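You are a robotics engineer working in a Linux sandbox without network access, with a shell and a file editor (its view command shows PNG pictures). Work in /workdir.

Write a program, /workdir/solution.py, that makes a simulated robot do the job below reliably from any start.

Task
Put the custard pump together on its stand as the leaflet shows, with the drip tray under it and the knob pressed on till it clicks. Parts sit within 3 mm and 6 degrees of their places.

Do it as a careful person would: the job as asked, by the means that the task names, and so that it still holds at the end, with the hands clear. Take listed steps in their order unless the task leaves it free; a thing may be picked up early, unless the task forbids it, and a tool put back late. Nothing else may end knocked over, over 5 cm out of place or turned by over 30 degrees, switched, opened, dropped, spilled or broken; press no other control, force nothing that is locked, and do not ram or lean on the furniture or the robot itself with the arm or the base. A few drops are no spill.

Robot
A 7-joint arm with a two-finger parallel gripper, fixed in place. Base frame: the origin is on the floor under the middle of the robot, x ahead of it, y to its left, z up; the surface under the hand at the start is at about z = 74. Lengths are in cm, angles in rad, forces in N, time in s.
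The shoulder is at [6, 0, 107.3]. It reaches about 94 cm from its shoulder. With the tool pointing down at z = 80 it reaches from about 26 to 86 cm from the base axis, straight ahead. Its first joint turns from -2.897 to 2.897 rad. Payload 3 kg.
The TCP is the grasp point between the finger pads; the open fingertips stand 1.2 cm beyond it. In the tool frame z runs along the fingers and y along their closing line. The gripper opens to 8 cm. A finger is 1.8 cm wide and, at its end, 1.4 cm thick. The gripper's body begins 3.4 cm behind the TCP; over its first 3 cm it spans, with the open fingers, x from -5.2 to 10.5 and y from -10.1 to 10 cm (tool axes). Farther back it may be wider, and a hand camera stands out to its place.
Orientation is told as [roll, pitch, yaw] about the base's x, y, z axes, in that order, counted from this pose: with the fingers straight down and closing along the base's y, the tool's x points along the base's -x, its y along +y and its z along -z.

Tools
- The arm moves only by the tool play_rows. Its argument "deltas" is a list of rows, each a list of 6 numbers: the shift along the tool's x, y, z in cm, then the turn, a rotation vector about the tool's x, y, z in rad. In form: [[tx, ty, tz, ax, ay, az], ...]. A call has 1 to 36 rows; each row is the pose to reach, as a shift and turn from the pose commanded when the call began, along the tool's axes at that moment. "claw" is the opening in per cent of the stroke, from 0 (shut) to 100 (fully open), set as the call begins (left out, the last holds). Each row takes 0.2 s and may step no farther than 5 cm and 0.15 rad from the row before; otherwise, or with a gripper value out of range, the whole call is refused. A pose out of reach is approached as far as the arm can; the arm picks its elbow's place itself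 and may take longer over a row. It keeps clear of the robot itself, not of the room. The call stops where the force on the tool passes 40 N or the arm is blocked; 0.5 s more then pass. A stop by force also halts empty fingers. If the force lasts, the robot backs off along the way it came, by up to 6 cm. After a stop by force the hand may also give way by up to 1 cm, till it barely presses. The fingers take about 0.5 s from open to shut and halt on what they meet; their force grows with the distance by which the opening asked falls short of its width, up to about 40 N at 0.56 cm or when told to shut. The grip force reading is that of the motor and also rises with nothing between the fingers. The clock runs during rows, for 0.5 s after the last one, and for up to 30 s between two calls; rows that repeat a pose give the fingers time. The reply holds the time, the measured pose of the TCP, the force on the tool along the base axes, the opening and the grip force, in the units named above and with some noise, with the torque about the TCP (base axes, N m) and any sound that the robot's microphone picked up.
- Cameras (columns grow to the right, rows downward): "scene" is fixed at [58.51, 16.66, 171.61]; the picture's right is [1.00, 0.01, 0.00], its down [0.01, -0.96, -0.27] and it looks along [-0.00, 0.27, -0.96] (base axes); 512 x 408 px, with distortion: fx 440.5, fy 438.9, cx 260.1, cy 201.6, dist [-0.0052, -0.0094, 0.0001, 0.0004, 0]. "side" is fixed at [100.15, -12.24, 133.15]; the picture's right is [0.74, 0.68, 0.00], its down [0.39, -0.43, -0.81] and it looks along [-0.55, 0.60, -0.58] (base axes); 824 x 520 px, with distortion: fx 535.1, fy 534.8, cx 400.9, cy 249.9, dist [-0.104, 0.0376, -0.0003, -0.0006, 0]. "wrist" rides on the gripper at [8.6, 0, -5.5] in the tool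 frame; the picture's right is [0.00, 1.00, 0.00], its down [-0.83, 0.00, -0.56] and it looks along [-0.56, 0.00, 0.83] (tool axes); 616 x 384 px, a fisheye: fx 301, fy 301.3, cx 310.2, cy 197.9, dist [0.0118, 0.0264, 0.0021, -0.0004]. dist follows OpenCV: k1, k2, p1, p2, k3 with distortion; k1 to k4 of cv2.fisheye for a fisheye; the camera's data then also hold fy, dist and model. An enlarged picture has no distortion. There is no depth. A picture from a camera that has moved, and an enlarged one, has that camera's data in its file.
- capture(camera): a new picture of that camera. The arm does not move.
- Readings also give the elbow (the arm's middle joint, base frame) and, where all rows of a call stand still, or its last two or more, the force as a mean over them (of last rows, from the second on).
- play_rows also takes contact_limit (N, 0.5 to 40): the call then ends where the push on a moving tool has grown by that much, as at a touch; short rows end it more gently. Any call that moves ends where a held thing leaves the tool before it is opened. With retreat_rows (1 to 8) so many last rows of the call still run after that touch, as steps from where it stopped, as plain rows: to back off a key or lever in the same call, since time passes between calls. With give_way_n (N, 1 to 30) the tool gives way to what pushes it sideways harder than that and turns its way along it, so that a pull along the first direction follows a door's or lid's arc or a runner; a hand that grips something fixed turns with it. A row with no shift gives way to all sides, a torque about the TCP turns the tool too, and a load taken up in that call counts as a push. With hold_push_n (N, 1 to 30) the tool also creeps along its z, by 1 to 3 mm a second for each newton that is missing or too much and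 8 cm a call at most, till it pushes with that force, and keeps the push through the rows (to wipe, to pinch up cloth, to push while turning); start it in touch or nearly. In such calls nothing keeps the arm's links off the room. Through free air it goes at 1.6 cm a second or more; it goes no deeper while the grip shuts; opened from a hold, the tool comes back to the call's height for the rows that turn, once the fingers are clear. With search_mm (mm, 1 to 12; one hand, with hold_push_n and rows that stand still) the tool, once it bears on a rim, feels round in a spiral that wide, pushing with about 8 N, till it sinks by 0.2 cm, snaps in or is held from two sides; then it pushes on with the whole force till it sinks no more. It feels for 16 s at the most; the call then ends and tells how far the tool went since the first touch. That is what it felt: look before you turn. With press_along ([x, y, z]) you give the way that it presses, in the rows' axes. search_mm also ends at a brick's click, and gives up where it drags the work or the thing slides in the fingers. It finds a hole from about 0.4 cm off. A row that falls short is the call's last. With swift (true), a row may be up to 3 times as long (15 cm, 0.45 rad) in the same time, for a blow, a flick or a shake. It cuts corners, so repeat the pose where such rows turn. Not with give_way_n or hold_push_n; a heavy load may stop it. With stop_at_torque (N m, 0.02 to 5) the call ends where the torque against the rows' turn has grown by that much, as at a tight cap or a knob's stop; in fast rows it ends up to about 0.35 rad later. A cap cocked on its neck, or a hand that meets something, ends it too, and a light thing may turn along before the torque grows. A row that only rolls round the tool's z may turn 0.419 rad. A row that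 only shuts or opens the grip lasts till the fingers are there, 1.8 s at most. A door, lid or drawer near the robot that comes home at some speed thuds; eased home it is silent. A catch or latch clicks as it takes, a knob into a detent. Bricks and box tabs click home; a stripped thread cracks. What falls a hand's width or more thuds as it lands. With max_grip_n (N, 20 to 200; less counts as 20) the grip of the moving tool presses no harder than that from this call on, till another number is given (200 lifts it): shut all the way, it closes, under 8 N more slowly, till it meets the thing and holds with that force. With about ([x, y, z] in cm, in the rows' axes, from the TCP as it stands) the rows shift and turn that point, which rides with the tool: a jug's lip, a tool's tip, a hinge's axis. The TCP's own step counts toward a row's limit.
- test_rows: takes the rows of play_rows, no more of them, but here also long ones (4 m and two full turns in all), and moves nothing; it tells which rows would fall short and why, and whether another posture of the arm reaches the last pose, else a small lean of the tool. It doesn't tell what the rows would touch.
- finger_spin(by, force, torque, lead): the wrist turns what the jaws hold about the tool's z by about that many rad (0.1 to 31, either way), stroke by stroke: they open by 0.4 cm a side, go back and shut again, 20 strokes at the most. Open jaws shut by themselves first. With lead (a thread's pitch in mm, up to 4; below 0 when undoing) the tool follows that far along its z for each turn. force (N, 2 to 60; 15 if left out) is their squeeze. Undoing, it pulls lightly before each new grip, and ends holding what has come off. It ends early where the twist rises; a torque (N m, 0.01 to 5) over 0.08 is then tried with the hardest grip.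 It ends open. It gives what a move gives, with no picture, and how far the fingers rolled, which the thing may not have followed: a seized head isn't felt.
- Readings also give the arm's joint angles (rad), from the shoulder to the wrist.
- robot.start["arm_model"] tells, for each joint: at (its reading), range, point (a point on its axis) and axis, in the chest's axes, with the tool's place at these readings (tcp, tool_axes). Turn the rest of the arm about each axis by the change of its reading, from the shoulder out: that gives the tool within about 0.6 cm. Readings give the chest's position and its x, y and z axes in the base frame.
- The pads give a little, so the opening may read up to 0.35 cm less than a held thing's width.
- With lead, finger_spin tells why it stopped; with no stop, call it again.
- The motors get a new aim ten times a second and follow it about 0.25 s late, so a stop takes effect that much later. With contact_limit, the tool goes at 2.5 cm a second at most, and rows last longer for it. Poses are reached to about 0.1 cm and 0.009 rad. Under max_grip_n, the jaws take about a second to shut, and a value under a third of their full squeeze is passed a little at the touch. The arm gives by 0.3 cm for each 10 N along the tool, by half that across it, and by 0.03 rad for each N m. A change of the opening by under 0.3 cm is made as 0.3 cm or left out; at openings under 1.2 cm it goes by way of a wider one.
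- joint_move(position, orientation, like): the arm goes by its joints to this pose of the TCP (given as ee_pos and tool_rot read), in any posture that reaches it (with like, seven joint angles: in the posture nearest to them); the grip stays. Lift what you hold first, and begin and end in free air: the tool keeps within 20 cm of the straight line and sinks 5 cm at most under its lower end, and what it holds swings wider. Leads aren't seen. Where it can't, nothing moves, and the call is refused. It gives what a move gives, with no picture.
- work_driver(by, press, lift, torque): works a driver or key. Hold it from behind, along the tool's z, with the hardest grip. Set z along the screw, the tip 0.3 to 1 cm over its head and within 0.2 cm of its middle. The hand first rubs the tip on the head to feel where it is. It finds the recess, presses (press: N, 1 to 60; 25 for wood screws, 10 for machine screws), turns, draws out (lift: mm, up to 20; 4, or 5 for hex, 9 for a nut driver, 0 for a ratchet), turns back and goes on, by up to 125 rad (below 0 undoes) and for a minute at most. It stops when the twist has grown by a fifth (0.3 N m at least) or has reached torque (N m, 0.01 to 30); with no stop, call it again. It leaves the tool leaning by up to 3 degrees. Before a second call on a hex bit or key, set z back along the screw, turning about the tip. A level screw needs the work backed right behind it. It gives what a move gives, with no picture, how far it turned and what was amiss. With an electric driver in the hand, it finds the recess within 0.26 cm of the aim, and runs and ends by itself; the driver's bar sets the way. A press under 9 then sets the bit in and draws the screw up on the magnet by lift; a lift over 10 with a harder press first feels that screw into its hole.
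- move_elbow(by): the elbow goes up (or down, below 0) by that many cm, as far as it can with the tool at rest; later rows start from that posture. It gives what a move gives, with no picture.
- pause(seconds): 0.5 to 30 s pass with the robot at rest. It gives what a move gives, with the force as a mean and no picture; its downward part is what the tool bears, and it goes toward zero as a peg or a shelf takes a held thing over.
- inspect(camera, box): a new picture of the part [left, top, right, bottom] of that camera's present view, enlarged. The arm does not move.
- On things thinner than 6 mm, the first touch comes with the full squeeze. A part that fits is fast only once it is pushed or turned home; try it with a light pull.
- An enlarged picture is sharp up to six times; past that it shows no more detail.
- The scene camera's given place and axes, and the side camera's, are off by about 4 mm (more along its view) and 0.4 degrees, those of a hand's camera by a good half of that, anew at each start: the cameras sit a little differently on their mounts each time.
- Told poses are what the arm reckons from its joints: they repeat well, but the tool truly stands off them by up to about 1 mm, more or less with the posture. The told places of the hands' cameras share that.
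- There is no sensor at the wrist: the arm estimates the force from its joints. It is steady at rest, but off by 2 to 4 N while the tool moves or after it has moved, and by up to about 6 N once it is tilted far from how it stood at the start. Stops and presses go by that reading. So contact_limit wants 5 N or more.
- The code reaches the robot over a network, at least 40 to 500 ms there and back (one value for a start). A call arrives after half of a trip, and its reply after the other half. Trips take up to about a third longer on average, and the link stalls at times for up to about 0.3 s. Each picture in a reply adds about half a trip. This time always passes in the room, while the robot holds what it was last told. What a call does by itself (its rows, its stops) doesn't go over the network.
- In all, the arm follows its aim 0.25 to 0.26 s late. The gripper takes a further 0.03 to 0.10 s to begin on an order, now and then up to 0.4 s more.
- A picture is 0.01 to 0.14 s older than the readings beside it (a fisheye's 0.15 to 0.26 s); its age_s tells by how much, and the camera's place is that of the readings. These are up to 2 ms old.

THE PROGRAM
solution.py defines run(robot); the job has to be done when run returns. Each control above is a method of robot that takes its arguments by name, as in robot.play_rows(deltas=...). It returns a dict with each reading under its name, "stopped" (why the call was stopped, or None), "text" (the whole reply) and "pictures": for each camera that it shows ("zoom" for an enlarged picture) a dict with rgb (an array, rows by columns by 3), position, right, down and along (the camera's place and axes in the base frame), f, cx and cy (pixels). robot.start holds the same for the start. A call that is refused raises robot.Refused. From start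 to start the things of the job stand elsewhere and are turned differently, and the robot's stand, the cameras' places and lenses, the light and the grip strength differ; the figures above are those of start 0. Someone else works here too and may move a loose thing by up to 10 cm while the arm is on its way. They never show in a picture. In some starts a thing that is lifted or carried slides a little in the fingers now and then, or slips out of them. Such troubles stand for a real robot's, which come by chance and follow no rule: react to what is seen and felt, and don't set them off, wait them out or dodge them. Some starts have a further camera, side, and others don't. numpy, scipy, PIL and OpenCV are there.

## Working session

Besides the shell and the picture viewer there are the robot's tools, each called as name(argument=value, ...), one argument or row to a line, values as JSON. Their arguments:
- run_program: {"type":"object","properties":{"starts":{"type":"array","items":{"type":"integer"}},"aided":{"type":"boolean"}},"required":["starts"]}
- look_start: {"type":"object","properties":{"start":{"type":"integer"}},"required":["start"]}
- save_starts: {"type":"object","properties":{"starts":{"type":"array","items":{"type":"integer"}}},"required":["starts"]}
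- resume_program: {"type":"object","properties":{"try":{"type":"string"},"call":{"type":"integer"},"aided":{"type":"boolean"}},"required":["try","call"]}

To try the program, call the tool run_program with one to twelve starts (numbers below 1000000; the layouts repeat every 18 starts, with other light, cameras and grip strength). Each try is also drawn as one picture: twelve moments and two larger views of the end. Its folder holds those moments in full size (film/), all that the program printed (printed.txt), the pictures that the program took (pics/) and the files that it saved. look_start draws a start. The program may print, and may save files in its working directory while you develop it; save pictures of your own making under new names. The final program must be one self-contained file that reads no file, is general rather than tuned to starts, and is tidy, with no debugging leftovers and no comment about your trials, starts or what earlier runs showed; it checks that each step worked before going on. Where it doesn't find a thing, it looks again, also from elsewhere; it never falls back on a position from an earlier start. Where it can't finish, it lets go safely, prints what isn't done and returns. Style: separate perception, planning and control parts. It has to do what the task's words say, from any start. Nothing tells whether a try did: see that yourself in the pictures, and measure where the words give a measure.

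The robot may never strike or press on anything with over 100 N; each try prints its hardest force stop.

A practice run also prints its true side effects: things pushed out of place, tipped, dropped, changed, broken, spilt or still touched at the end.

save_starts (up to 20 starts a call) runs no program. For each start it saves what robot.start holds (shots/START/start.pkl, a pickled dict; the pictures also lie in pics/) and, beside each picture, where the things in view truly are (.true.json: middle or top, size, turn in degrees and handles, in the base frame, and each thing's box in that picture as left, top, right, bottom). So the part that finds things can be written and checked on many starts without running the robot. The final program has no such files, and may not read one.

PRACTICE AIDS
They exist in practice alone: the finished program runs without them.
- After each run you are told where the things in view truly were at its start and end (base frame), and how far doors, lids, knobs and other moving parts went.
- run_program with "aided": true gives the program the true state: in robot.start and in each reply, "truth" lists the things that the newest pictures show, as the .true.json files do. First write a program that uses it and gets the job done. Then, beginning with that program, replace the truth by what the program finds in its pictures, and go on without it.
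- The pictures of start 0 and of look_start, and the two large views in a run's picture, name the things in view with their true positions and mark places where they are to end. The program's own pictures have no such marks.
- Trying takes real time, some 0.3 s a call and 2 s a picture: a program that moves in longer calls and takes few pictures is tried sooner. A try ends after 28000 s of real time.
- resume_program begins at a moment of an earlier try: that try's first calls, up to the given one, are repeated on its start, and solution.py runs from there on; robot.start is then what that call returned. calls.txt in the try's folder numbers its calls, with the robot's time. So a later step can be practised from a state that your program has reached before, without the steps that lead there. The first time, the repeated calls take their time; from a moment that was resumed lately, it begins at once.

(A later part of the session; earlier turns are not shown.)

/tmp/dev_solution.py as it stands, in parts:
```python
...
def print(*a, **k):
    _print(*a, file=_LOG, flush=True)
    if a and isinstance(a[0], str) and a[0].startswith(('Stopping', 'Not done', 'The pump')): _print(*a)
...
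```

```bash
cd /workdir && cat src/p_job.py
```

```text
# ======================================================================================
# Control: the job, step by step
# ======================================================================================

class Job:
    """Fits one part after another; after any trouble it frees the hand and looks again."""

    PATIENCE = 12
    TAMPING = {TRAY: 0.0, RING: 2.7, KNOB: 0.0}
    PROBES = 0.15 * np.array([(0, 0), (1, 0), (-1, 0), (0, 1), (0, -1)])

    def __init__(self, robot):
        self.troubles = (Trouble, robot.Refused, np.linalg.LinAlgError, cv2.error)
        self.arm = Arm(robot)
        self.scout = Scout(robot, self.arm)
        self.table = self.scout.table
        self.handled, self.tray_jolted = None, False
        self.moves, self.setbacks = Counter(), Counter()

    def pick(self, kind, onward):
        """Takes a part in the way that suits what follows."""
        arm, table, self.handled = self.arm, self.table, kind
        choice = grasp(table, kind, onward)
        tools = planned(choice, f"the {kind.name} cannot be reached")
        hold, before = choice.load.hold, table.places[kind]
        arm.set_opening(hold.opening)
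        arm.travel(table, tools[0])
        self.scout.look_at(kind)
        self.scout.check_neighbours(kind)
        place, on_pump = table.places[kind], table.on_pump(kind)
        turning = kind is TRAY or not is_upright(place)
        above, grip = (place @ inverse(before) if turning else pose((place - before)[:3, 3])) @ tools[[0, -1]]
        self.tray_jolted |= table.near_tray(kind, 0.5)
        arm.move([blend(above, grip, 0.36)], 1.5)
        reached = arm.feel(shifted(grip, arm.lag())) < 0.25
        if reached:
            arm.grip(hold.squeeze_to)
        if not reached or abs(arm.width - hold.width) > 0.3:
            if reached:
                arm.set_opening(max(hold.opening, arm.width + 0.4))
            arm.move([above], 1.5)
            self.scout.vain_grips.append((kind, place))
            raise Trouble(f"the fingers did not {'close on' if reached else 'get down to'} the {kind.name}")
        missed = inverse(arm.tool) @ grip
        missed = pose(missed[:3, 3] * [1, 0, 1], turn(turn_vector(missed) * [0, 1, 0]))
        end = max(ends(kind, table.places.pop(kind)), key=lambda end: end[:, 2] @ (grip @ choice.load.place)[:, 2])
        arm.load = Load(kind, hold, missed @ inverse(grip) @ end, () if on_pump or lean(place) > 0.01 else (place,))
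        arm.clicked = False
        self.scout.examined.discard(kind)
        self.scout.vain_grips.clear()
        self.scout.check_load()
        arm.move(way_out(table, arm.load, arm.aim, on_pump), 0.8)
        self.scout.check_neighbours(kind)

    def let_go(self, place):
        """Opens the fingers round a part that should now be at a place."""
        load, self.arm.load = self.arm.load, None
        self.table.places[load.kind] = place
        self.arm.set_opening(max(load.hold.opening, self.arm.width + 0.4))

    def put_down(self, tools):
        arm = self.arm
        arm.travel(self.table, tools[0])
        arm.feel(shifted(tools[-1], (0.03 - SHORT) * UP), 0.3)
        self.let_go(arm.tool @ arm.load.place)
        arm.move(tools[:1], 1.0)
        arm.rise(LOOK_HEIGHT - HOVER)

    def put_aside(self, kind, spot):
        """Moves a part to a spot on the table; the tray takes along what has fallen into it."""
        arm, table, message = self.arm, self.table, f"the {kind.name} cannot be put down as it is held"
        strays = table.in_tray() if kind is TRAY else {}
        table.places = {other: place for other, place in table.places.items() if other not in strays}
        table.fitted = [other for other in table.fitted if other is not kind]
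        self.pick(kind, lambda rest, load: way_down(rest, load, spot))
        arm.travel(table, within_reach([shifted(planned(way_down(table, arm.load, spot), message)[0], HOVER * UP)])[0])
        self.scout.check_load()
        self.scout.check_neighbours(kind)
        self.put_down(planned(way_down(table, arm.load, spot), message))
        if lean(spot) < 0.01:
            table.places[kind] = spot
            self.scout.look_at(kind)
        else:
            self.scout.survey(kind)
        for stray, inside in strays.items():
            table.places[stray] = table.places[TRAY] @ inside
            self.scout.examined.add(TRAY)
            self.scout.survey(stray)

    def sight(self, kind):
        """Brings the held part near its seat, measures both and gives the way in."""
        arm, table = self.arm, self.table
        message = f"the {kind.name} cannot be put in as it is held"
        hover = planned(way_in(table, arm.load), message)[0]
        if kind is TRAY:
            points = carry(table.places[STAND], skeleton(STAND.shape)[::8])
        else:
            points = np.array([carry(place, [2.0, 0, 0]) for place in spun(pose(table.mouth(kind)), 12)])
        arm.travel(table, sighting_pose(table, arm.load, arm.opening, hover, self.scout.eyes.hand_lens, points))
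        self.scout.check_load()
        self.scout.measure_base(kind)
        self.scout.check_neighbours(table.base_of(kind))
        return planned(way_in(table, arm.load), message)

    def slide_in(self, way):
        """Slides the tray between the rails; False if it had to be taken back."""
        arm = self.arm
        arm.travel(self.table, way[0])
        arm.move([shifted(way[1], 0.5 * UP)], 1.0)
        trim, across = arm.lag(), self.table.places[STAND][:3, 0]
        for count, (before, tool) in enumerate(zip(way, way[1:]), 1):
            lowering = before[2, 3] > tool[2, 3] + 0.5
            for aside in (0, 0.25, -0.25, 0.5, -0.5) if lowering else (0,):
                if aside:
                    arm.move([shifted(tool, trim + aside * across + UP)], 0.8)
                if arm.feel(shifted(tool, trim + aside * across), 0.35) < (0.2 if lowering else 0.35):
                    trim = trim + aside * across
                    break
            else:
                arm.move(way[:count][::-1], 1.0)
                return False
        return True

    def lower_in(self, kind, way):
        """Lowers a round part over or into its base; False if it had to be taken back."""
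        arm, seat = self.arm, kind.seat
        aside = (self.table.mouth(kind) - self.table.seat(kind)[:3, 3]) * [1, 1, 0]
        over = shifted(way[-1], aside + (seat.travel - seat.drop) * UP)
        arm.travel(self.table, shifted(over, HOVER * UP))
        arm.move([shifted(over, 0.6 * UP)], 1.0)
        trim, depth = arm.lag(), 0.45 if kind is RING else 0.7
        for count, probe in enumerate(self.PROBES @ over[:3, :2].T * [1, 1, 0]):
            if count:
                arm.move([shifted(arm.aim, 0.4 * UP), shifted(over, trim + probe + 0.3 * UP)], 0.4)
            if arm.feel(shifted(over, trim + probe - depth * UP), 0.2) < 0.3:
                if kind is KNOB:
                    arm.press_until_click()
                elif kind is RING:
                    arm.stop_pressing()
                if kind in (RING, KNOB) or arm.feel(shifted(way[-1], trim + probe), 0.3) < 0.3:
                    return True
                break
        arm.rise(over[2, 3] + HOVER - arm.aim[2, 3], 0.8)
        return False

    def tamp(self, kind):
        """Pushes a part the rest of its way with the fingertips."""
        arm, table, opening, lookout = self.arm, self.table, self.TAMPING[kind], self.arm.aim
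        way = way_behind_tray(table) if kind is TRAY else way_onto(table, kind, opening)
        tools = planned(way, f"the {kind.name} cannot be pushed home")
        arm.set_opening(opening)
        arm.travel(table, tools[0])
        arm.feel(tools[-1], 0.3)
        if kind is KNOB:
            arm.press_until_click()
        arm.move(tools[:1], 1.5)
        if kind is TRAY:
            arm.travel(table, lookout)
        arm.set_opening(kind.hold.opening)

    def wants_push(self, kind, home):
        if home or kind not in self.table.places:
            return home and kind is KNOB and not self.arm.clicked
        if kind is TRAY:
            return self.scout.tray_sticks_out() and way_behind_tray(self.table).cost < AWKWARD
        return kind is RING

    def settle(self, kind):
        """Counts a part as fitted if it is seen to be home, or can be pushed there.

        If the part has fallen or lain near the tray, the tray is to be checked anew.
        """
        home = self.scout.seated(kind)
        if self.wants_push(kind, home):
            self.tamp(kind)
            home = self.scout.seated(kind)
        if home and (kind is not KNOB or self.arm.clicked):
            self.table.fitted = [part for part in self.table.fitted if not (part is TRAY and self.tray_jolted)] + [kind]
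            self.arm.clicked = self.tray_jolted = False
        return kind in self.table.fitted

    def fit(self, kind):
        self.pick(kind, way_in)
        for _ in range(3):
            way = self.sight(kind)
            if self.slide_in(way) if kind is TRAY else self.lower_in(kind, way):
                self.let_go(self.table.seat(kind))
                self.arm.rise(LOOK_HEIGHT + kind.seat.travel * (kind.seat.onto == "plunger") / 2)
                if not self.settle(kind):
                    raise Trouble(f"the {kind.name} is not home")
                return
        raise Trouble(f"the {kind.name} met something on its way in")

    def already_home(self, kind):
        """Looks whether a part that is on the pump, or nowhere to be seen, sits in its seat.

        A missing part may also have gone with its base. A knob that has clicked is never pulled off again.
        """
        if kind in self.table.places and not self.table.on_pump(kind):
            return False
        table = self.table.doubting(kind)
        for tool in viewing_poses(table, kind, table.seat(kind)[:3, 3], self.arm.opening, self.scout.eyes.hand_lens):
            self.arm.travel(table, tool)
            if kind is TRAY:
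                self.scout.measure_base(kind)
            if self.settle(kind):
                return True
        if kind is KNOB and self.arm.clicked:
            raise Impasse("the knob has clicked, but is not seen to be home")
        if kind not in self.table.places:
            self.handled = self.table.base_of(kind)
            self.scout.measure_base(kind)
        return False

    def advance(self):
        """Takes the next step."""
        kind = self.table.next_part()
        if not self.scout.calibrated:
            self.scout.calibrate()
            return
        self.handled = kind
        if self.already_home(kind):
            return
        bearable = AWKWARD + 2 * self.moves[kind]
        if kind not in self.table.places:
            self.scout.survey(kind)
            if kind not in self.table.places:
                raise Impasse(f"the {kind.name} is nowhere to be seen")
        elif self.moves[kind] < self.PATIENCE and (move := preparation(self.table, kind, bearable)):
            self.moves[kind] += 1
            self.put_aside(*move)
        else:
            self.fit(kind)

    def free_hand(self):
        """Puts down what the hand still holds, or notes where it was lost, and rises."""
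        arm, table = self.arm, self.table
        if arm.holding():
            self.put_down(planned(way_to_rest(table, arm.load, arm.tool), "there is no room to put a part down"))
        elif (load := arm.load) is not None:
            self.let_go(upright(*(arm.tool @ load.place)[:2, 3], table.level))
            self.tray_jolted |= table.near_tray(load.kind, 8)
            arm.rise(5)

    def let_down(self):
        """Lowers what the hand holds until it bears on something, and opens the fingers."""
        arm = self.arm
        if arm.load is not None:
            arm.feel(shifted(arm.aim, (self.table.level - lowest(arm.load.kind.shape, arm.aim @ arm.load.place)) * UP))
            self.let_go(arm.tool @ arm.load.place)

    def assemble(self):
        self.scout.find_stand()
        unsure = True
        while len(self.table.fitted) < len(STEPS):
            try:
                if unsure:
                    self.free_hand()
                    self.scout.survey(self.handled)
                    unsure = False
                self.advance()
            except self.troubles as trouble:
                self.setbacks[self.table.next_part()] += getattr(trouble, "weight", 2)
                if self.setbacks[self.table.next_part()] > self.PATIENCE:
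                    raise Impasse(trouble) from trouble
                print(f"Looking again: {trouble}.")
                unsure = True

    def withdraw(self):
        """Leaves the hand empty and clear of everything."""
        for release in (self.free_hand, self.free_hand, self.let_down):
            try:
                release()
                self.arm.rise(6)
                return
            except self.troubles as trouble:
                print(f"While withdrawing: {trouble}.")


def run(robot):
    job = Job(robot)
    try:
        job.assemble()
    except (Impasse, *job.troubles) as reason:
        print(f"Stopping: {reason}.")
    job.withdraw()
    left = [kind.name for kind in STEPS if kind not in job.table.fitted]
    print(f"Not done: fitting the {', '.join(left)}." if left else "The pump is assembled and the knob has clicked.")
```

```bash
cd /workdir && cat src/m_arm.py && cat src/k_plan.py
```

```text
# ======================================================================================
# Control: the arm and its gripper
# ======================================================================================

class Arm:
    """Moves the tool through poses given in the base frame."""

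    ROW_TURN = 0.1
    ROWS = 28

    def __init__(self, robot):
        self.robot, self.opening, self.load, self.clicked = robot, STROKE, None, False
        self._note(robot.start)
        self.aim = self.tool

    def _note(self, reply):
        self.reply, self.width = reply, reply["gripper_width"]
        self.tool = pose(reply["ee_pos"], Rotation.from_euler("xyz", reply["tool_rot"]).as_matrix() @ DOWNWARD)
        self.clicked |= any(line.startswith("heard") and ("snap" in line or "click" in line)
                            for line in reply["text"].splitlines())

    def _halt(self):
        reason = self.reply["stopped"] or "out of reach"
        return Trouble(f"the arm stopped on its way ({reason})", weight=6 if "force" in reason else 2)

    def lag(self):
        """By how much the tool stands beside its aim; added to the next aim, it makes up for that."""
        return (self.aim - self.tool)[:3, 3] * [1, 1, 0]

    def holding(self):
        load = self.load
        return load is not None and not load.lost and self.width > max(0.5 * load.hold.width, 0.12) - 0.05

    def play(self, tools, **options):
        """Plays one row for each pose; tells whether the last was reached without a stop."""
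        rows = [np.r_[step[:3, 3], turn_vector(step)].tolist() for step in inverse(self.aim) @ np.array(tools)]
        self._note(self.robot.play_rows(deltas=rows, **options))
        distance, angle = gap(tools[-1], self.tool)
        ended = self.reply["stopped"] or "out of reach" in self.reply["text"]
        self.aim = self.tool if ended else tools[-1]
        if self.load is not None and "left the tool" in (self.reply["stopped"] or ""):
            self.load.lost = True
            raise Trouble(f"the {self.load.kind.name} has slipped out of the fingers")
        return not ended and distance < 1.0 and angle < 0.06

    def follow(self, tools, stride=3.5, **options):
        """Goes through the poses at `stride` a row, easing in and out; False if something stopped it."""
        tools = [self.aim, *tools]
        sizes = [max(distance / stride, angle / self.ROW_TURN, 1e-6) for distance, angle in map(gap, tools, tools[1:])]
        marks = np.r_[0, np.cumsum(sizes)]
        ends = np.linspace(0, marks[-1], int(marks[-1] / self.ROWS) + 2)
        for begin, end in zip(ends, ends[1:]):
            count = int(end - begin) + (3 if stride > 1 else 1)
            speeds = np.minimum(np.minimum(np.arange(1, count + 1), np.arange(count, 0, -1)), 3 if stride > 1 else 1)
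            spots = np.interp(begin + (end - begin) * np.cumsum(speeds) / speeds.sum(), marks, np.arange(len(marks)))
            indices = np.minimum(np.int32(spots), len(tools) - 2)
            rows = [blend(tools[index], tools[index + 1], spot - index) for index, spot in zip(indices, spots)]
            if not self.play(rows + rows[-1:], **options):
                return False
        return True

    def move(self, tools, stride=3.5):
        if not self.follow(tools, stride):
            raise self._halt()

    def feel(self, goal, stride=0.45, limit=7):
        """Moves slowly toward a pose until it is there or held up; tells by how much it fell short."""
        way, short = unit((goal - self.aim)[:3, 3]), np.inf
        while True:
            unstopped = self.follow([goal], stride, contact_limit=limit)
            before, short = short, (goal - self.tool)[:3, 3] @ way
            if unstopped or short < 0.12 or before - short < 0.12:
                return short

    def press_until_click(self):
        """Presses down, harder each time, until a click has been heard."""
        for force in (20, 30, 36):
            if not self.clicked:
                self.follow([shifted(self.aim, -2.4 * UP)], 0.15, contact_limit=force)

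    def stop_pressing(self):
        self.rise(max(self.tool[2, 3] - self.aim[2, 3], 0) + 0.04, 0.3)

    def rise(self, height, stride=1.5):
        self.move(within_reach([shifted(self.aim, height * UP)], min(0.8, Posture(self.aim[None]).spare[0])), stride)

    def set_opening(self, opening):
        self.opening = min(opening, STROKE)
        self.play([self.aim], claw=100 * self.opening / STROKE)

    def grip(self, opening):
        """Shuts the fingers; a soft part, which is not squeezed fully, gets time to spring back."""
        self.play([self.aim] * (6 if opening else 1), claw=100 * opening / STROKE)
        self.opening = self.width

    def swing(self, tools):
        """Goes along the poses by the joints, in short moves that each end with the elbow on top."""
        joints = Posture(np.array([self.aim, *tools])).joints
        bent = np.r_[0, np.cumsum(np.abs(np.diff(joints[:, 1:6], axis=0)).max(axis=1))]
        stops = np.searchsorted(bent, np.linspace(0, bent[-1], int(bent[-1] / 0.45) + 2)[1:-1])
        drifted = [0] if abs(self.reply["joint angles"][2]) > 0.45 else []
        done = 0
        for index in [*drifted, *stops, len(tools)]:
            goal = tools[index - 1] if index else self.aim
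            try:
                self._note(self.robot.joint_move(
                    position=goal[:3, 3].tolist(), like=joints[index].tolist(),
                    orientation=Rotation.from_matrix(goal[:3, :3] @ DOWNWARD).as_euler("xyz").tolist()))
                self.aim = self.tool
            except self.robot.Refused:
                self.move([*tools[done:index], goal])
            if self.reply["stopped"]:
                raise self._halt()
            done = index

    def travel(self, table, goal):
        """Goes to a pose by a clear route; with a load, smoothly all the way."""
        up, across, down = route(table, self.aim, goal, self.opening, self.load)
        if self.load is not None or len(across) < 5:
            self.move([*up, *across, *down])
            return
        if len(up) > 1:
            self.move(up)
        self.swing(across)
        if len(down) > 1:
            self.move(down)


# ======================================================================================
# Planning: clearances, routes, grasps and ways into the seats
# ======================================================================================

AMPLE = 2.5
HOVER = 4.0
SHORT = 0.25
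LOOK_HEIGHT = 7.0
AWKWARD = 18.0
STEEPEST = 1.3
TILTS = np.radians([0, 10, -10, 18, -18, 26, -26, 34, -34, 42, -42, 48, -48])
TRAY_WAYS = [[(0, -7.6, HOVER), (0, -7.6, 0.03), (0, 0.08, 0.03)]] + [
    [(x, y, height + HOVER), (x, y, height), (0, -0.7, height), (0, -0.7, 0.03), (0, 0.08, 0.03)]
    for x, y, height in ((0, -7.2, 1.6), (0, -7.2, 3.0), (7, -0.7, 1.2), (-7, -0.7, 1.2),
                         (7, -0.7, 3.0), (-7, -0.7, 3.0))]
TRAY_PUSH_POINT = (0, -7.0, 1.2)


@dataclass
class Choice:
    """Tool poses to pass through and how awkward they are; for a grasp, also the load that it gives."""

    cost: float
    tools: np.ndarray = None
    load: Load = None


def planned(choice, message):
    """The tool poses of a choice; a trouble if there was no way."""
    if choice.tools is None:
        raise Trouble(message, weight=2)
    return choice.tools


def gaps(balls, solids, level):
    """For the table and each solid, and for each pose, the least gap that the balls leave."""
    centres, radii = balls[..., :3], balls[..., 3]
    least = [(centres[..., 2] - radii).min(axis=1) - level]
    for shape, place in solids:
        middle, half = bounds(shape)
        local = carry(inverse(place), centres)
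        near = np.all(np.abs(local - middle) < half + (radii + AMPLE)[..., None], axis=-1)
        room = np.full(radii.shape, AMPLE)
        room[near] = shape.distance(local[near]) - radii[near]
        least.append(room.min(axis=1))
    return np.minimum(least, AMPLE)


def robot_gaps(table, tools, opening, load=None):
    hand = hand_balls(round(opening, 1))
    balls = [placed(hand if load is None else np.vstack([hand, load.balls()]), tools),
             Posture(tools).balls() + [0, 0, 0, 1.0]]
    return gaps(np.concatenate(balls, axis=1), table.obstacles(), table.level)


def strain(tools):
    """How hard each pose is on the arm; infinite where it cannot be taken."""
    posture = Posture(tools)
    roll, bend, twist = posture.joints[:, 4:].T
    tilt = np.arccos(np.clip(-tools[:, 2, 2], -1, 1))
    excess = np.array([(2.5 - posture.spare) / 2.2, (posture.spare - 43) / 4, (np.abs(roll) - 0.95) / 0.3,
                       (-0.3 - bend) / 0.2, (np.abs(twist - TWIST_MIDDLE) - TWIST_SPAN) / 0.2 + 1,
                       (tilt - 0.8) / (STEEPEST - 0.8)]).clip(0)
    cost = 2 * roll ** 2 + 0.1 * twist ** 2 + 7 * np.sum(excess ** 2, axis=0)
    return np.where(excess.max(axis=0) < 1, cost, np.inf)


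def easiest(table, options, opening, load=None, leeway=0.0):
    """The least awkward of several options, each a series of tool poses; the last poses are checked first."""
    options = np.array(options)
    costs = strain(options.reshape(-1, 4, 4)).reshape(options.shape[:2]).max(axis=1)
    room = np.full((len(table.obstacles()) + 1, len(options)), AMPLE)
    for step in reversed(range(options.shape[1])):
        possible = np.isfinite(costs)
        if not possible.any():
            return Choice(np.inf)
        room[:, possible] = np.minimum(room[:, possible], robot_gaps(table, options[possible, step], opening, load))
        costs[room.min(axis=0) < -leeway] = np.inf
    costs += np.sum(np.maximum(1.8 - room, 0) ** 2, axis=0)
    return Choice(costs.min(), options[costs.argmin()] if np.isfinite(costs.min()) else None)


def within_reach(tools, spare=0.8):
    """The poses, drawn toward the robot as far as needed."""
    tools = np.array(tools)
    for _ in range(4):
        lacking = np.maximum(spare - Posture(tools).spare, 0)[:, None]
        tools[:, :3, 3] -= lacking * unit((tools[:, :3, 3] - SHOULDER) * [1, 1, 0])
    return tools


def to_polar(tool):
    """Azimuth, radius, height, two angles of lean and the wrist's twist."""
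    offset = tool[:3, 3] - SHOULDER
    local = turn(-heading(offset) * UP) @ tool[:3, :3]
    swing = turn_onto(-UP, local[:, 2])
    twist, joint = -heading(-(swing.T @ local)[:, 0]), Posture(tool[None]).joints[0, 6]
    return np.r_[heading(offset), np.hypot(*offset[:2]), tool[2, 3], turn_vector(swing)[:2],
                 joint + wrap(twist - joint)]


def from_polar(values):
    azimuth, radius, height, lean_x, lean_y, twist = values
    spin = turn(azimuth * UP)
    return pose(SHOULDER * [1, 1, 0] + spin @ [radius, 0, height],
                spin @ turn([lean_x, lean_y, 0]) @ tool_rotation(-twist))


def route(table, start, goal, opening, load=None):
    """Three legs of tool poses from start to goal: up as far as needed, round the robot's axis, and down."""
    first, last = to_polar(start), to_polar(goal)
    spare = min(0.8, *Posture(np.array([start, goal])).spare)
    best = Choice(np.inf)
    detours = sorted((rise + pull, rise, pull) for rise in np.arange(0, 33, 2.5) for pull in (0, 8, 18))
    for detour, rise, pull in detours:
        if 0.4 * detour >= best.cost:
            break
        high = [np.r_[end[0], max(end[1] - pull, min(end[1], 38)), max(first[2], last[2]) + rise, end[3:]]
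                for end in (first, last)]
        knots = np.array([first, *high, last])
        counts = np.int32(np.linalg.norm(np.diff(knots, axis=0) * [70, 1, 1, 14, 14, 14], axis=1) / 1.8) + 1
        tools = within_reach([start] + [from_polar(near + share * (far - near))
                                        for near, far, count in zip(knots, knots[1:], counts)
                                        for share in np.arange(1, count + 1) / count], spare)
        room = robot_gaps(table, tools, opening, load)
        cost = 0.4 * detour + np.sum((AMPLE - room[1:]) ** 2)
        if np.all(room >= np.minimum(room[:, :1], 0) - 0.05) and cost < best.cost:
            best = Choice(cost, np.split(tools[1:], np.cumsum(counts)[:2]))
    if best.tools is None:
        raise Trouble("there is no clear route for the arm")
    return best.tools


def parking_poses(table, eye):
    """High poses beside the work from which the arm hides little of it from an eye, best first."""
    centre = table.centre()
    points = np.array([centre + (x, y, 0) for x in range(-36, 37, 6) for y in range(-36, 37, 6)
                       if np.hypot(x, y) < 37 and 40 < np.linalg.norm((centre + (x, y, 0) - SHOULDER)[:2]) < 88])
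    azimuths = np.clip(heading(centre - SHOULDER) + np.array([-1.0, -0.7, -0.35, 0, 0.35, 0.7, 1.0]), -1.7, 1.7)
    tools = np.array([from_polar([azimuth, radius, table.level + 32, 0, 0, 0])
                      for azimuth in azimuths for radius in (32, 42)])
    balls, rays = Posture(tools).balls(), unit(points - eye)
    offsets = balls[:, :, None, :3] - eye
    hides = np.linalg.norm(offsets - dot(offsets, rays) * rays, axis=-1) < balls[:, :, 3:] + 6
    costs = hides.any(axis=1).mean(axis=1) + 0.001 * np.linalg.norm(tools[:, :3, 3] - centre, axis=1)
    first = tools[costs.argmin()]
    return first, tools[np.argmin(costs + (np.linalg.norm(tools[:, :3, 3] - first[:3, 3], axis=1) < 25))]


def lookouts(table):
    """Poses from which the hand camera looks down on the table, part by part."""
    azimuth = heading(table.centre() - SHOULDER)
    return [from_polar([azimuth + aside, 48, table.level + 32, 0, 0, 0]) for aside in (0, 0.4, -0.4)]


def calibration_poses(table, kind):
    """Poses that show a thing to the hand camera from all round and in several parts of its picture."""
    over = table.places[kind][:3, 3] + (LOOK_HEIGHT + 4) * UP
    azimuth = heading(over - SHOULDER)
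    views = ((1.2, 0, 0), (0, 0, 0), (0, 0, 10), (0, 0, -10), (0, -0.45, 0), (-1.6, 0, 0), (-3.1, 0, 0))
    return [easiest(table, [[pose(over + lift * UP, tool_rotation(azimuth - twist, tilt)) @ pose((0, aside, 0))]
                            for lift in (0, 3, 6, 10)], STROKE) for twist, tilt, aside in views]


def viewing_poses(table, kind, point, opening, lens_at):
    """Two poses from which the hand camera sees, from different sides, a part that may rest at a point; best first.

    It stands back to look under what covers the point.
    """
    over = point + max(2 * bounds(kind.shape)[1][2] + 5, 11) * UP
    points = np.array([carry(place, [1.5, 0, 1]) for place in spun(pose(point), 8)])
    solids, choices = Built(*table.solids()), []
    covered = point[2] < table.level + 4 and hidden(points, point + 30 * UP, solids, 25.0).mean() > 0.3
    yaws = heading(point - SHOULDER) + np.arange(-1.6, 3.3, 0.4)
    for yaw, back in itertools.product(yaws, (0, 6, 12) if covered else (0,)):
        tools = within_reach([pose(over, tool_rotation(yaw)) @ pose((back, 0, -lift)) for lift in (0, 4, 8, 13)])
        choice = easiest(table, tools[:, None], opening)
< truncated lines 308-386 >
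...ertips down on top of a part in its seat."""
    top = carry(table.seat(kind), kind.shape.height * UP)
    for tilt in TILTS:
        tips = pose((0.05 + FINGER_HALF_WIDTH * abs(np.sin(tilt))) * UP, tool_rotation(0, tilt)) @ pose(-FINGERTIP * UP)
        options = [along(spot @ tips, np.outer([kind.seat.travel + HOVER, 0], UP)) for spot in spun(pose(top), 24)]
        choice = easiest(table.without(kind).without(table.base_of(kind)), options, opening)
        if choice.cost < AWKWARD:
            return choice
    return Choice(np.inf)


def sighting_pose(table, load, opening, hover, lens_at, points):
    """A pose near the hover from which the hand camera sees the points past the held part."""
    back = -unit(hover[:3, 0] * [1, 1, 0])
    best = Choice(np.inf, hover)
    shifts = [away * back + aside * np.cross(UP, back) + lift * UP for away, aside, lift in
              itertools.product((0, 2, 4, 6, 8, 11, 15), (0, 5, -5, 10, -10, 15, -15), (0, 2.5, 5, 9, 13))]
    for shift in sorted(shifts, key=np.linalg.norm):
        tool, cost = shifted(hover, shift), 0.3 * np.linalg.norm(shift)
        if cost >= best.cost:
            break
        lens = lens_at(tool)
        screens = Built((load.kind.shape, tool @ load.place), *finger_screens(opening, tool))
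        cost += 30 * np.mean(hidden(points, lens.eye, screens, 25.0) | ~lens.shows(lens.project(points), 8))
        cost += 20 * max(0.65 - unit(lens.eye - points.mean(axis=0))[2], 0)
        if cost < best.cost and np.isfinite(easiest(table, [[tool]], opening, load).cost):
            best = Choice(cost, tool)
    return best.tools


def way_down(table, load, spot):
    """How to put a held part on the table at a spot; the last bit of the way is left to be felt.

    A lid on its edge falls toward the fingers, so they come and go along their length.
    """
    if abs(np.pi - lean(load.place) - lean(spot)) > STEEPEST:
        return Choice(np.inf)
    tools = [goal @ inverse(squared(load.place, np.array([0, 1, 0])) if lean(spot) > 0.1 else load.place)
             for goal in alike(load.kind, spot)]
    on_edge = load.kind is LID and not is_upright(spot)
    options = [along(tool, [-LOOK_HEIGHT * tool[:3, 2] if on_edge else HOVER * UP, SHORT * UP])
               for tool in tools if tool[2, 2] < 0 and abs(tool[2, 1]) < 0.6]
    return easiest(table, options, load.hold.opening) if options else Choice(np.inf)


def approach(tool, backward):
    return along(tool, np.outer([LOOK_HEIGHT, 0], backward), 2.5)


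def usual_grips(kind, place):
    """For each way to take a part from its top: the price, the load, and the options from the look at it down."""
    standing = is_upright(place)
    for hold, tilt in itertools.product((kind.hold, *kind.other_holds), TILTS):
        if hold.snug and tilt:
            continue
        price = (14 * tilt ** 2 + 3 * abs(tilt) if standing else 3 * tilt ** 2 + 3) + 4 * (hold is not kind.hold)
        for flip in (0, np.pi) if any(hold.point[:2]) else (0,):
            grip = grip_of(hold, tilt, flip)
            tools = [spot @ grip for spot in alike(kind, place)]
            yield (price, Load(kind, hold, inverse(grip)),
                   [approach(tool, UP if standing else -tool[:3, 2]) for tool in tools])


def fallen_grips(kind, place, level):
    """The same for a part that lies or stands on its head; the fingers close along the table."""
    ways = itertools.product(TILTS, kind.rest.holds, ends(kind, place), (0, np.pi), (1.0, 0.6))
    for tilt, hold, end, side, depth in ways:
        yaw = heading(end[:, 2])
        point = carry(squared(end, turn(yaw * UP)[:, 1]), hold.point)
        bite = min(depth + 0.2 * abs(np.sin(tilt)), point[2] - level - 0.22)
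        if bite < 0.27 or (depth < 1 and bite < depth):
            continue
        rotation = tool_rotation(yaw + side + np.pi / 2 * hold.crosswise, tilt)
        tool = pose(point + (tip_reach(tilt) - bite) * UP, rotation) @ pose(-PAD_PIVOT * UP)
        load = Load(kind, hold, inverse(tool) @ end)
        tools = [spot @ inverse(load.place) for spot in spun(end, 12 if lean(end) > np.pi - 0.2 else 1)]
        yield (3 * tilt ** 2 + 6 * max(1 - bite, 0) + 2 * hold.crosswise, load,
               [approach(tool, -tool[:3, 2]) for tool in tools])


def slanted_grips(kind, place):
    """The same for a part in a tight spot: from any side of its axis, if need be with the fingertips alone."""
    holds = [replace(hold, leeway=0.15) for hold in kind.rest.holds if not any(hold.point[:2])]
    for bite, hold, end, side in itertools.product((0.8, 0.35), holds, ends(kind, place), (0, np.pi)):
        tilts, asides = ((0,), (0, 0.45, -0.45)) if hold.crosswise else (np.radians(np.arange(-90, 91, 15)), (0,))
        for tilt, aside in itertools.product(tilts, asides):
            rotation = tool_rotation(side + np.pi / 2 * hold.crosswise, tilt)
            grip = pose(hold.point, turn([0, np.pi / 2, 0]) @ rotation) @ pose((aside, 0, bite - FINGERTIP))
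            tools = [tool for spot in spun(end, 48) if (tool := spot @ grip)[2, 2] < -np.cos(STEEPEST)]
            if tools:
                yield (8 + 6 * (1 - bite + abs(aside)), Load(kind, hold, inverse(grip)),
                       [approach(tool, -tool[:3, 2]) for tool in tools])


def plain_grips(table, kind):
    place = table.places[kind]
    yield from usual_grips(kind, place)
    if not is_upright(place):
        yield from fallen_grips(kind, place, table.level)


def way_to_grip(table, load, options):
    """The easiest option that pinches no rim or rail too; where room is short, with the fingers opened less."""
    options = np.array(options)
    walls = table.solids(without=[kind for kind in table.places if kind not in (STAND, TRAY) or kind is load.kind])
    room = gaps(placed(hand_balls(load.hold.width), options[:, -1]), walls, -np.inf).min(axis=0)
    options = options[room > -0.05 - load.hold.leeway]
    for price, hold in ((0, load.hold), (2, load.hold.tight())) if len(options) else ():
        if (choice := easiest(table, options, hold.opening, leeway=hold.leeway)).tools is not None:
            return Choice(price + choice.cost, choice.tools, replace(load, hold=hold))
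    return Choice(np.inf)


def graspable(table, kind):
    """Whether the hand can get to a loose part in one of the plain ways."""
    return any(way_to_grip(table, load, options).load for _, load, options in plain_grips(table, kind))


def grips(table, kind):
    place = table.places[kind]
    return plain_grips(table, kind) if is_upright(place) or graspable(table, kind) else slanted_grips(kind, place)


def possible_loads(table, kind):
    """The ways of holding a loose part that the hand can get to."""
    return list(filter(None, (way_to_grip(table, load, options).load for _, load, options in grips(table, kind))))


def grasp(table, kind, onward):
    """The best grasp of a loose part; `onward` prices what follows with that load."""
    best, rest = Choice(np.inf), table.without(kind)
    for price, load, options in grips(table, kind):
        if price < best.cost and price + (taking := way_to_grip(table, load, options)).cost < best.cost:
            cost = price + taking.cost + onward(rest, taking.load).cost
            if cost < best.cost:
                best = replace(taking, cost=cost)
    return best


def free_points(table, kind, radius):
    """Points among the things on the table with a radius free round them, nearest and roomiest first."""
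    solids = Built(*table.solids([kind]))
    low, high = table.ground.min(axis=0), table.ground.max(axis=0)
    points = np.array([(x, y, table.level) for x in np.arange(low[0], high[0]) for y in np.arange(low[1], high[1])])
    inside = np.array([cv2.pointPolygonTest(table.ground, point[:2].tolist(), True) for point in points])
    room = np.minimum(solids.distance(points + 0.7 * UP), solids.distance(points + 6 * UP))
    reach = np.linalg.norm((points - SHOULDER)[:, :2], axis=1)
    cost = (0.1 * np.linalg.norm(points - table.places[kind][:3, 3], axis=1) + np.maximum(radius + 7 - room, 0)
            + 0.5 * np.maximum(np.abs(reach - 60) - 12, 0) + 1.5 * np.maximum(2.5 - inside, 0))
    free, chosen = (room > radius + 0.7) & (inside > 0.5), []
    for point in points[free][np.argsort(cost[free])]:
        if all(np.linalg.norm(point - other) > 4.2 for other in chosen):
            chosen.append(point)
    return chosen[:16]


def standing_spots(table, kind):
    middle, half = bounds(kind.shape)
    yaws = heading(table.seat(kind)[:, 0]) + np.array([0, 0.9, -0.9] if kind is TRAY else [0])
    return [upright(*point, yaw) @ pose(-middle * [1, 1, 0])
            for point in free_points(table, kind, 0.8 * np.linalg.norm(half[:2])) for yaw in yaws]


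def leaning_spots(table, kind, leans):
    """Free places for a part with its axis at one of these leans, in degrees."""
    places = [(point, resting(kind, point, np.radians(angle), yaw))
              for point in free_points(table, kind, 0.6 * bounds(kind.shape)[1].max() + 0.5)
              for angle in leans for yaw in np.arange(12) * np.pi / 6]
    spots = [shifted(place, (point - middle_of(kind.shape, place)) * [1, 1, 0]) for point, place in places]
    solids = Built(*table.solids([kind]))
    return [spot for spot in spots if solids.distance(carry(spot, skeleton(kind.shape))).min() > 1.2]


def lying_spots(table, kind):
    return leaning_spots(table, kind, [angle for angle in kind.rest.leans if 0 < angle < 120][:1])


def first_spot(table, kind, loads, spots, limit=AWKWARD):
    """The first of the spots on which the part can be put down with one of the loads, or None."""
    rest = table.without(kind)
    return next((spot for spot in spots if any(way_down(rest, load, spot).cost < limit for load in loads)), None)


def way_to_rest(table, load, tool):
    """How to put a held part back, or down where there is room: standing or lying if it can be, else as it hangs."""
    kind, held = load.kind, table.with_place(load.kind, tool @ load.place)
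    spots = [*load.vacated, *standing_spots(held, kind), *lying_spots(held, kind)]
    if (spot := first_spot(held, kind, [load], spots, np.inf)) is not None:
        return way_down(table, load, spot)
    reach = max(load.balls()[:, 2].max(), FINGERTIP) + SHORT
    return easiest(table, [along(pose(point, tool_rotation(yaw)), np.outer([reach + HOVER, reach], UP))
                           for point in free_points(held, kind, 1.0) for yaw in np.arange(12) * np.pi / 6],
                   load.hold.opening, load)


def fitting_cost(table, kind):
    return grasp(table.at_step(kind), kind, way_in).cost


def hinders(table, other, kind, limit):
    """Whether a part would be easier to fit, or could be taken at all, without another."""
    cleared = table.without(other)
    return fitting_cost(cleared, kind) < limit or graspable(cleared, kind) > graspable(table, kind)


def set_aside(table, moved, for_kind, limit=AWKWARD):
    """A spot on which one part stands so that it and another (or the same) are easy to take, or None."""
    loads = possible_loads(table, moved)
    unhindered = limit if moved is for_kind else max(limit, fitting_cost(table.without(moved), for_kind) + 1)

    def eases(after):
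        return fitting_cost(after, moved) < limit and (
            moved is for_kind or graspable(after, for_kind) and fitting_cost(after, for_kind) <= unhindered)

    def serves(spot):
        afters = (table.with_place(moved, spot @ upright(miss, miss, 0, 0.1 * miss)) for miss in (0.35, -0.35))
        return first_spot(table, moved, loads, [spot]) is not None and all(map(eases, afters))

    return next(filter(serves, standing_spots(table, moved)), None)


def lay_better(table, kind):
    """A spot for a fallen part that cannot be stood up in one go, or None.

    It is let go where it rights itself, or toppled if it is on its head, or brought out of a tight spot,
    or laid so that it can be fitted from there.
    """
    loads = possible_loads(table, kind)
    if not loads:
        return None
    spot = first_spot(table, kind, loads, leaning_spots(table, kind, [kind.rest.rights])) if kind.rest.rights else None
    if spot is None and lean(table.places[kind]) > 2.2:
        return first_spot(table, kind, loads, leaning_spots(table, kind, (95, 115)))
    if spot is None and (kind in table.in_tray() or not graspable(table, kind)):
        return first_spot(table, kind, loads, lying_spots(table, kind))
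    if spot is not None or fitting_cost(table, kind) < AWKWARD + 6 or not (spots := lying_spots(table, kind)):
        return spot
    then = table.at_step(kind).without(kind)
    endings = sorted(((price + way_in(then, load).cost, load)
                      for price, load, _ in fallen_grips(kind, spots[0], table.level)),
                     key=lambda ending: ending[0])[:10]

    def fits_from(spot):
        takes = ((price, load, spot @ inverse(load.place)) for price, load in endings if price < AWKWARD)
        return any(price + easiest(then.with_place(kind, spot), [approach(tool, -tool[:3, 2])], load.hold.opening).cost
                   < AWKWARD + 3 for price, load, tool in takes)

    return first_spot(table, kind, loads, filter(fits_from, spots))


def better_spot(table, kind, limit):
    """Where to move a fallen part so that it stands, or at least lies better, or None."""
    spot = set_aside(table, kind, kind, limit)
    return lay_better(table, kind) if spot is None and not is_upright(table.places[kind]) else spot


def preparation(table, kind, limit):
    """The part and spot of a move that should come first if fitting this part is more awkward than a limit, or None."""
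    for stray in table.in_tray():
        if (spot := better_spot(table, stray, limit)) is not None:
            return stray, spot
        if TRAY in table.fitted and (spot := set_aside(table.without(stray), TRAY, TRAY, 2 * limit)) is not None:
            return TRAY, spot
    for later in table.loose():
        then = table.at_step(later)
        for other in then.loose()[1:]:
            then = then.without(other)
        if later is not kind and not graspable(then, later) and (spot := set_aside(table, later, later)) is not None:
            return later, spot
    if not is_upright(table.places[kind]) and (spot := better_spot(table, kind, limit)) is not None:
        return kind, spot
    cost = fitting_cost(table, kind)
    if cost < limit + 6 * (not is_upright(table.places[kind])):
        return None
    sites = [table.places[kind][:3, 3], table.seat(kind)[:3, 3]]
    parts = sorted(table.loose(), key=lambda other: np.linalg.norm(sites - table.places[other][:3, 3], axis=1).min())
    for bearable in (limit, min(cost - 4, 2 * limit)):
        for moved in parts:
            if bearable >= limit and (moved is kind or hinders(table, moved, kind, bearable)):
                if (spot := set_aside(table, moved, kind, bearable)) is not None:
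                    return moved, spot
    return None
```

```bash
cd /workdir && python3 -c "import ast,sys; ast.parse(open('solution.py').read()); import solution; print('imports ok', callable(solution.run))"; echo '--- imports'; grep -nE '^(import|from) ' solution.py; echo '--- file access / truth / debug'; grep -nEi 'open\(|pickle|np\.load|np\.save|imread|imwrite|truth|debug|todo|time\.sleep|trial|earlier run|start [0-9]' solution.py; echo '--- prints'; grep -n 'print(' solution.py; echo '--- long lines'; awk 'length>120' solution.py | wc -l; echo '--- head'; sed -n 1,30p solution.py; echo '--- sections'; grep -nE '^# [A-Z]' solution.py
```

```text
imports ok True
--- imports
3:import itertools
4:from collections import Counter
5:from dataclasses import dataclass, replace
6:from functools import cache
8:import cv2
9:import numpy as np
10:from scipy.optimize import least_squares
11:from scipy.spatial.transform import Rotation
--- file access / truth / debug
--- prints
2685:                print(f"Looking again: {trouble}.")
2696:                print(f"While withdrawing: {trouble}.")
2704:        print(f"Stopping: {reason}.")
2707:    print(f"Not done: fitting the {', '.join(left)}." if left else "The pump is assembled and the knob has clicked.")
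--- long lines
0
--- head
"""Assembles the custard pump on its stand. Lengths are in cm, angles in rad, forces in N."""

import itertools
from collections import Counter
from dataclasses import dataclass, replace
from functools import cache

import cv2
import numpy as np
from scipy.optimize import least_squares
from scipy.spatial.transform import Rotation

UP = np.array([0.0, 0.0, 1.0])
DOWNWARD = np.diag([-1.0, 1.0, -1.0])


class Trouble(Exception):
    """A step did not work out; the message says what was seen or felt, the weight how much patience it uses up."""

    def __init__(self, message, weight=1):
        super().__init__(message)
        self.weight = weight


class Impasse(Exception):
    """The job cannot be finished."""


# ======================================================================================
# Poses (4 x 4 matrices)
--- sections
30:# Poses (4 x 4 matrices)
106:# Shapes: each tells how far points are from it and which edges a camera would see
332:# The pump's parts and the other things on the table
536:# The robot's body
637:# Perception: pictures and fitting shapes to their edges
898:# Perception: finding things anywhere on the table
1041:# What is known of the table
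1200:# Perception: taking pictures and measuring single things
1464:# Perception: keeping the record of the table true
1754:# Planning: clearances, routes, grasps and ways into the seats
2293:# Control: the arm and its gripper
2421:# Control: the job, step by step
```

```bash
cd /workdir && for d in runs/080_start* runs/081_start*; do echo "$d: slips=$(grep -c 'slipped' $d/printed.txt) | $(tail -1 $d/printed.txt)"; done
```

```text
runs/080_start120: slips=0 | The pump is assembled and the knob has clicked.
runs/080_start121: slips=0 | The pump is assembled and the knob has clicked.
runs/080_start122: slips=0 | The pump is assembled and the knob has clicked.
runs/080_start123: slips=0 | The pump is assembled and the knob has clicked.
runs/080_start124: slips=0 | The pump is assembled and the knob has clicked.
runs/080_start125: slips=0 | The pump is assembled and the knob has clicked.
runs/080_start126: slips=0 | The pump is assembled and the knob has clicked.
runs/080_start127: slips=0 | The pump is assembled and the knob has clicked.
runs/080_start128: slips=0 | The pump is assembled and the knob has clicked.
runs/080_start129: slips=0 | The pump is assembled and the knob has clicked.
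runs/080_start130: slips=0 | The pump is assembled and the knob has clicked.
runs/080_start131: slips=0 | The pump is assembled and the knob has clicked.
runs/081_start132: slips=0 | The pump is assembled and the knob has clicked.
runs/081_start133: slips=1 | Not done: fitting the barrel, spring, hopper, plunger, sieve, lid, knob.
runs/081_start134: slips=2 | The pump is assembled and the knob has clicked.
runs/081_start135: slips=2 | The pump is assembled and the knob has clicked.
runs/081_start136: slips=2 | The pump is assembled and the knob has clicked.
runs/081_start137: slips=0 | The pump is assembled and the knob has clicked.
runs/081_start138: slips=2 | The pump is assembled and the knob has clicked.
runs/081_start139: slips=0 | The pump is assembled and the knob has clicked.
runs/081_start140: slips=0 | The pump is assembled and the knob has clicked.
runs/081_start141: slips=2 | The pump is assembled and the knob has clicked.
runs/081_start142: slips=1 | The pump is assembled and the knob has clicked.
runs/081_start143: slips=0 | The pump is assembled and the knob has clicked.
```

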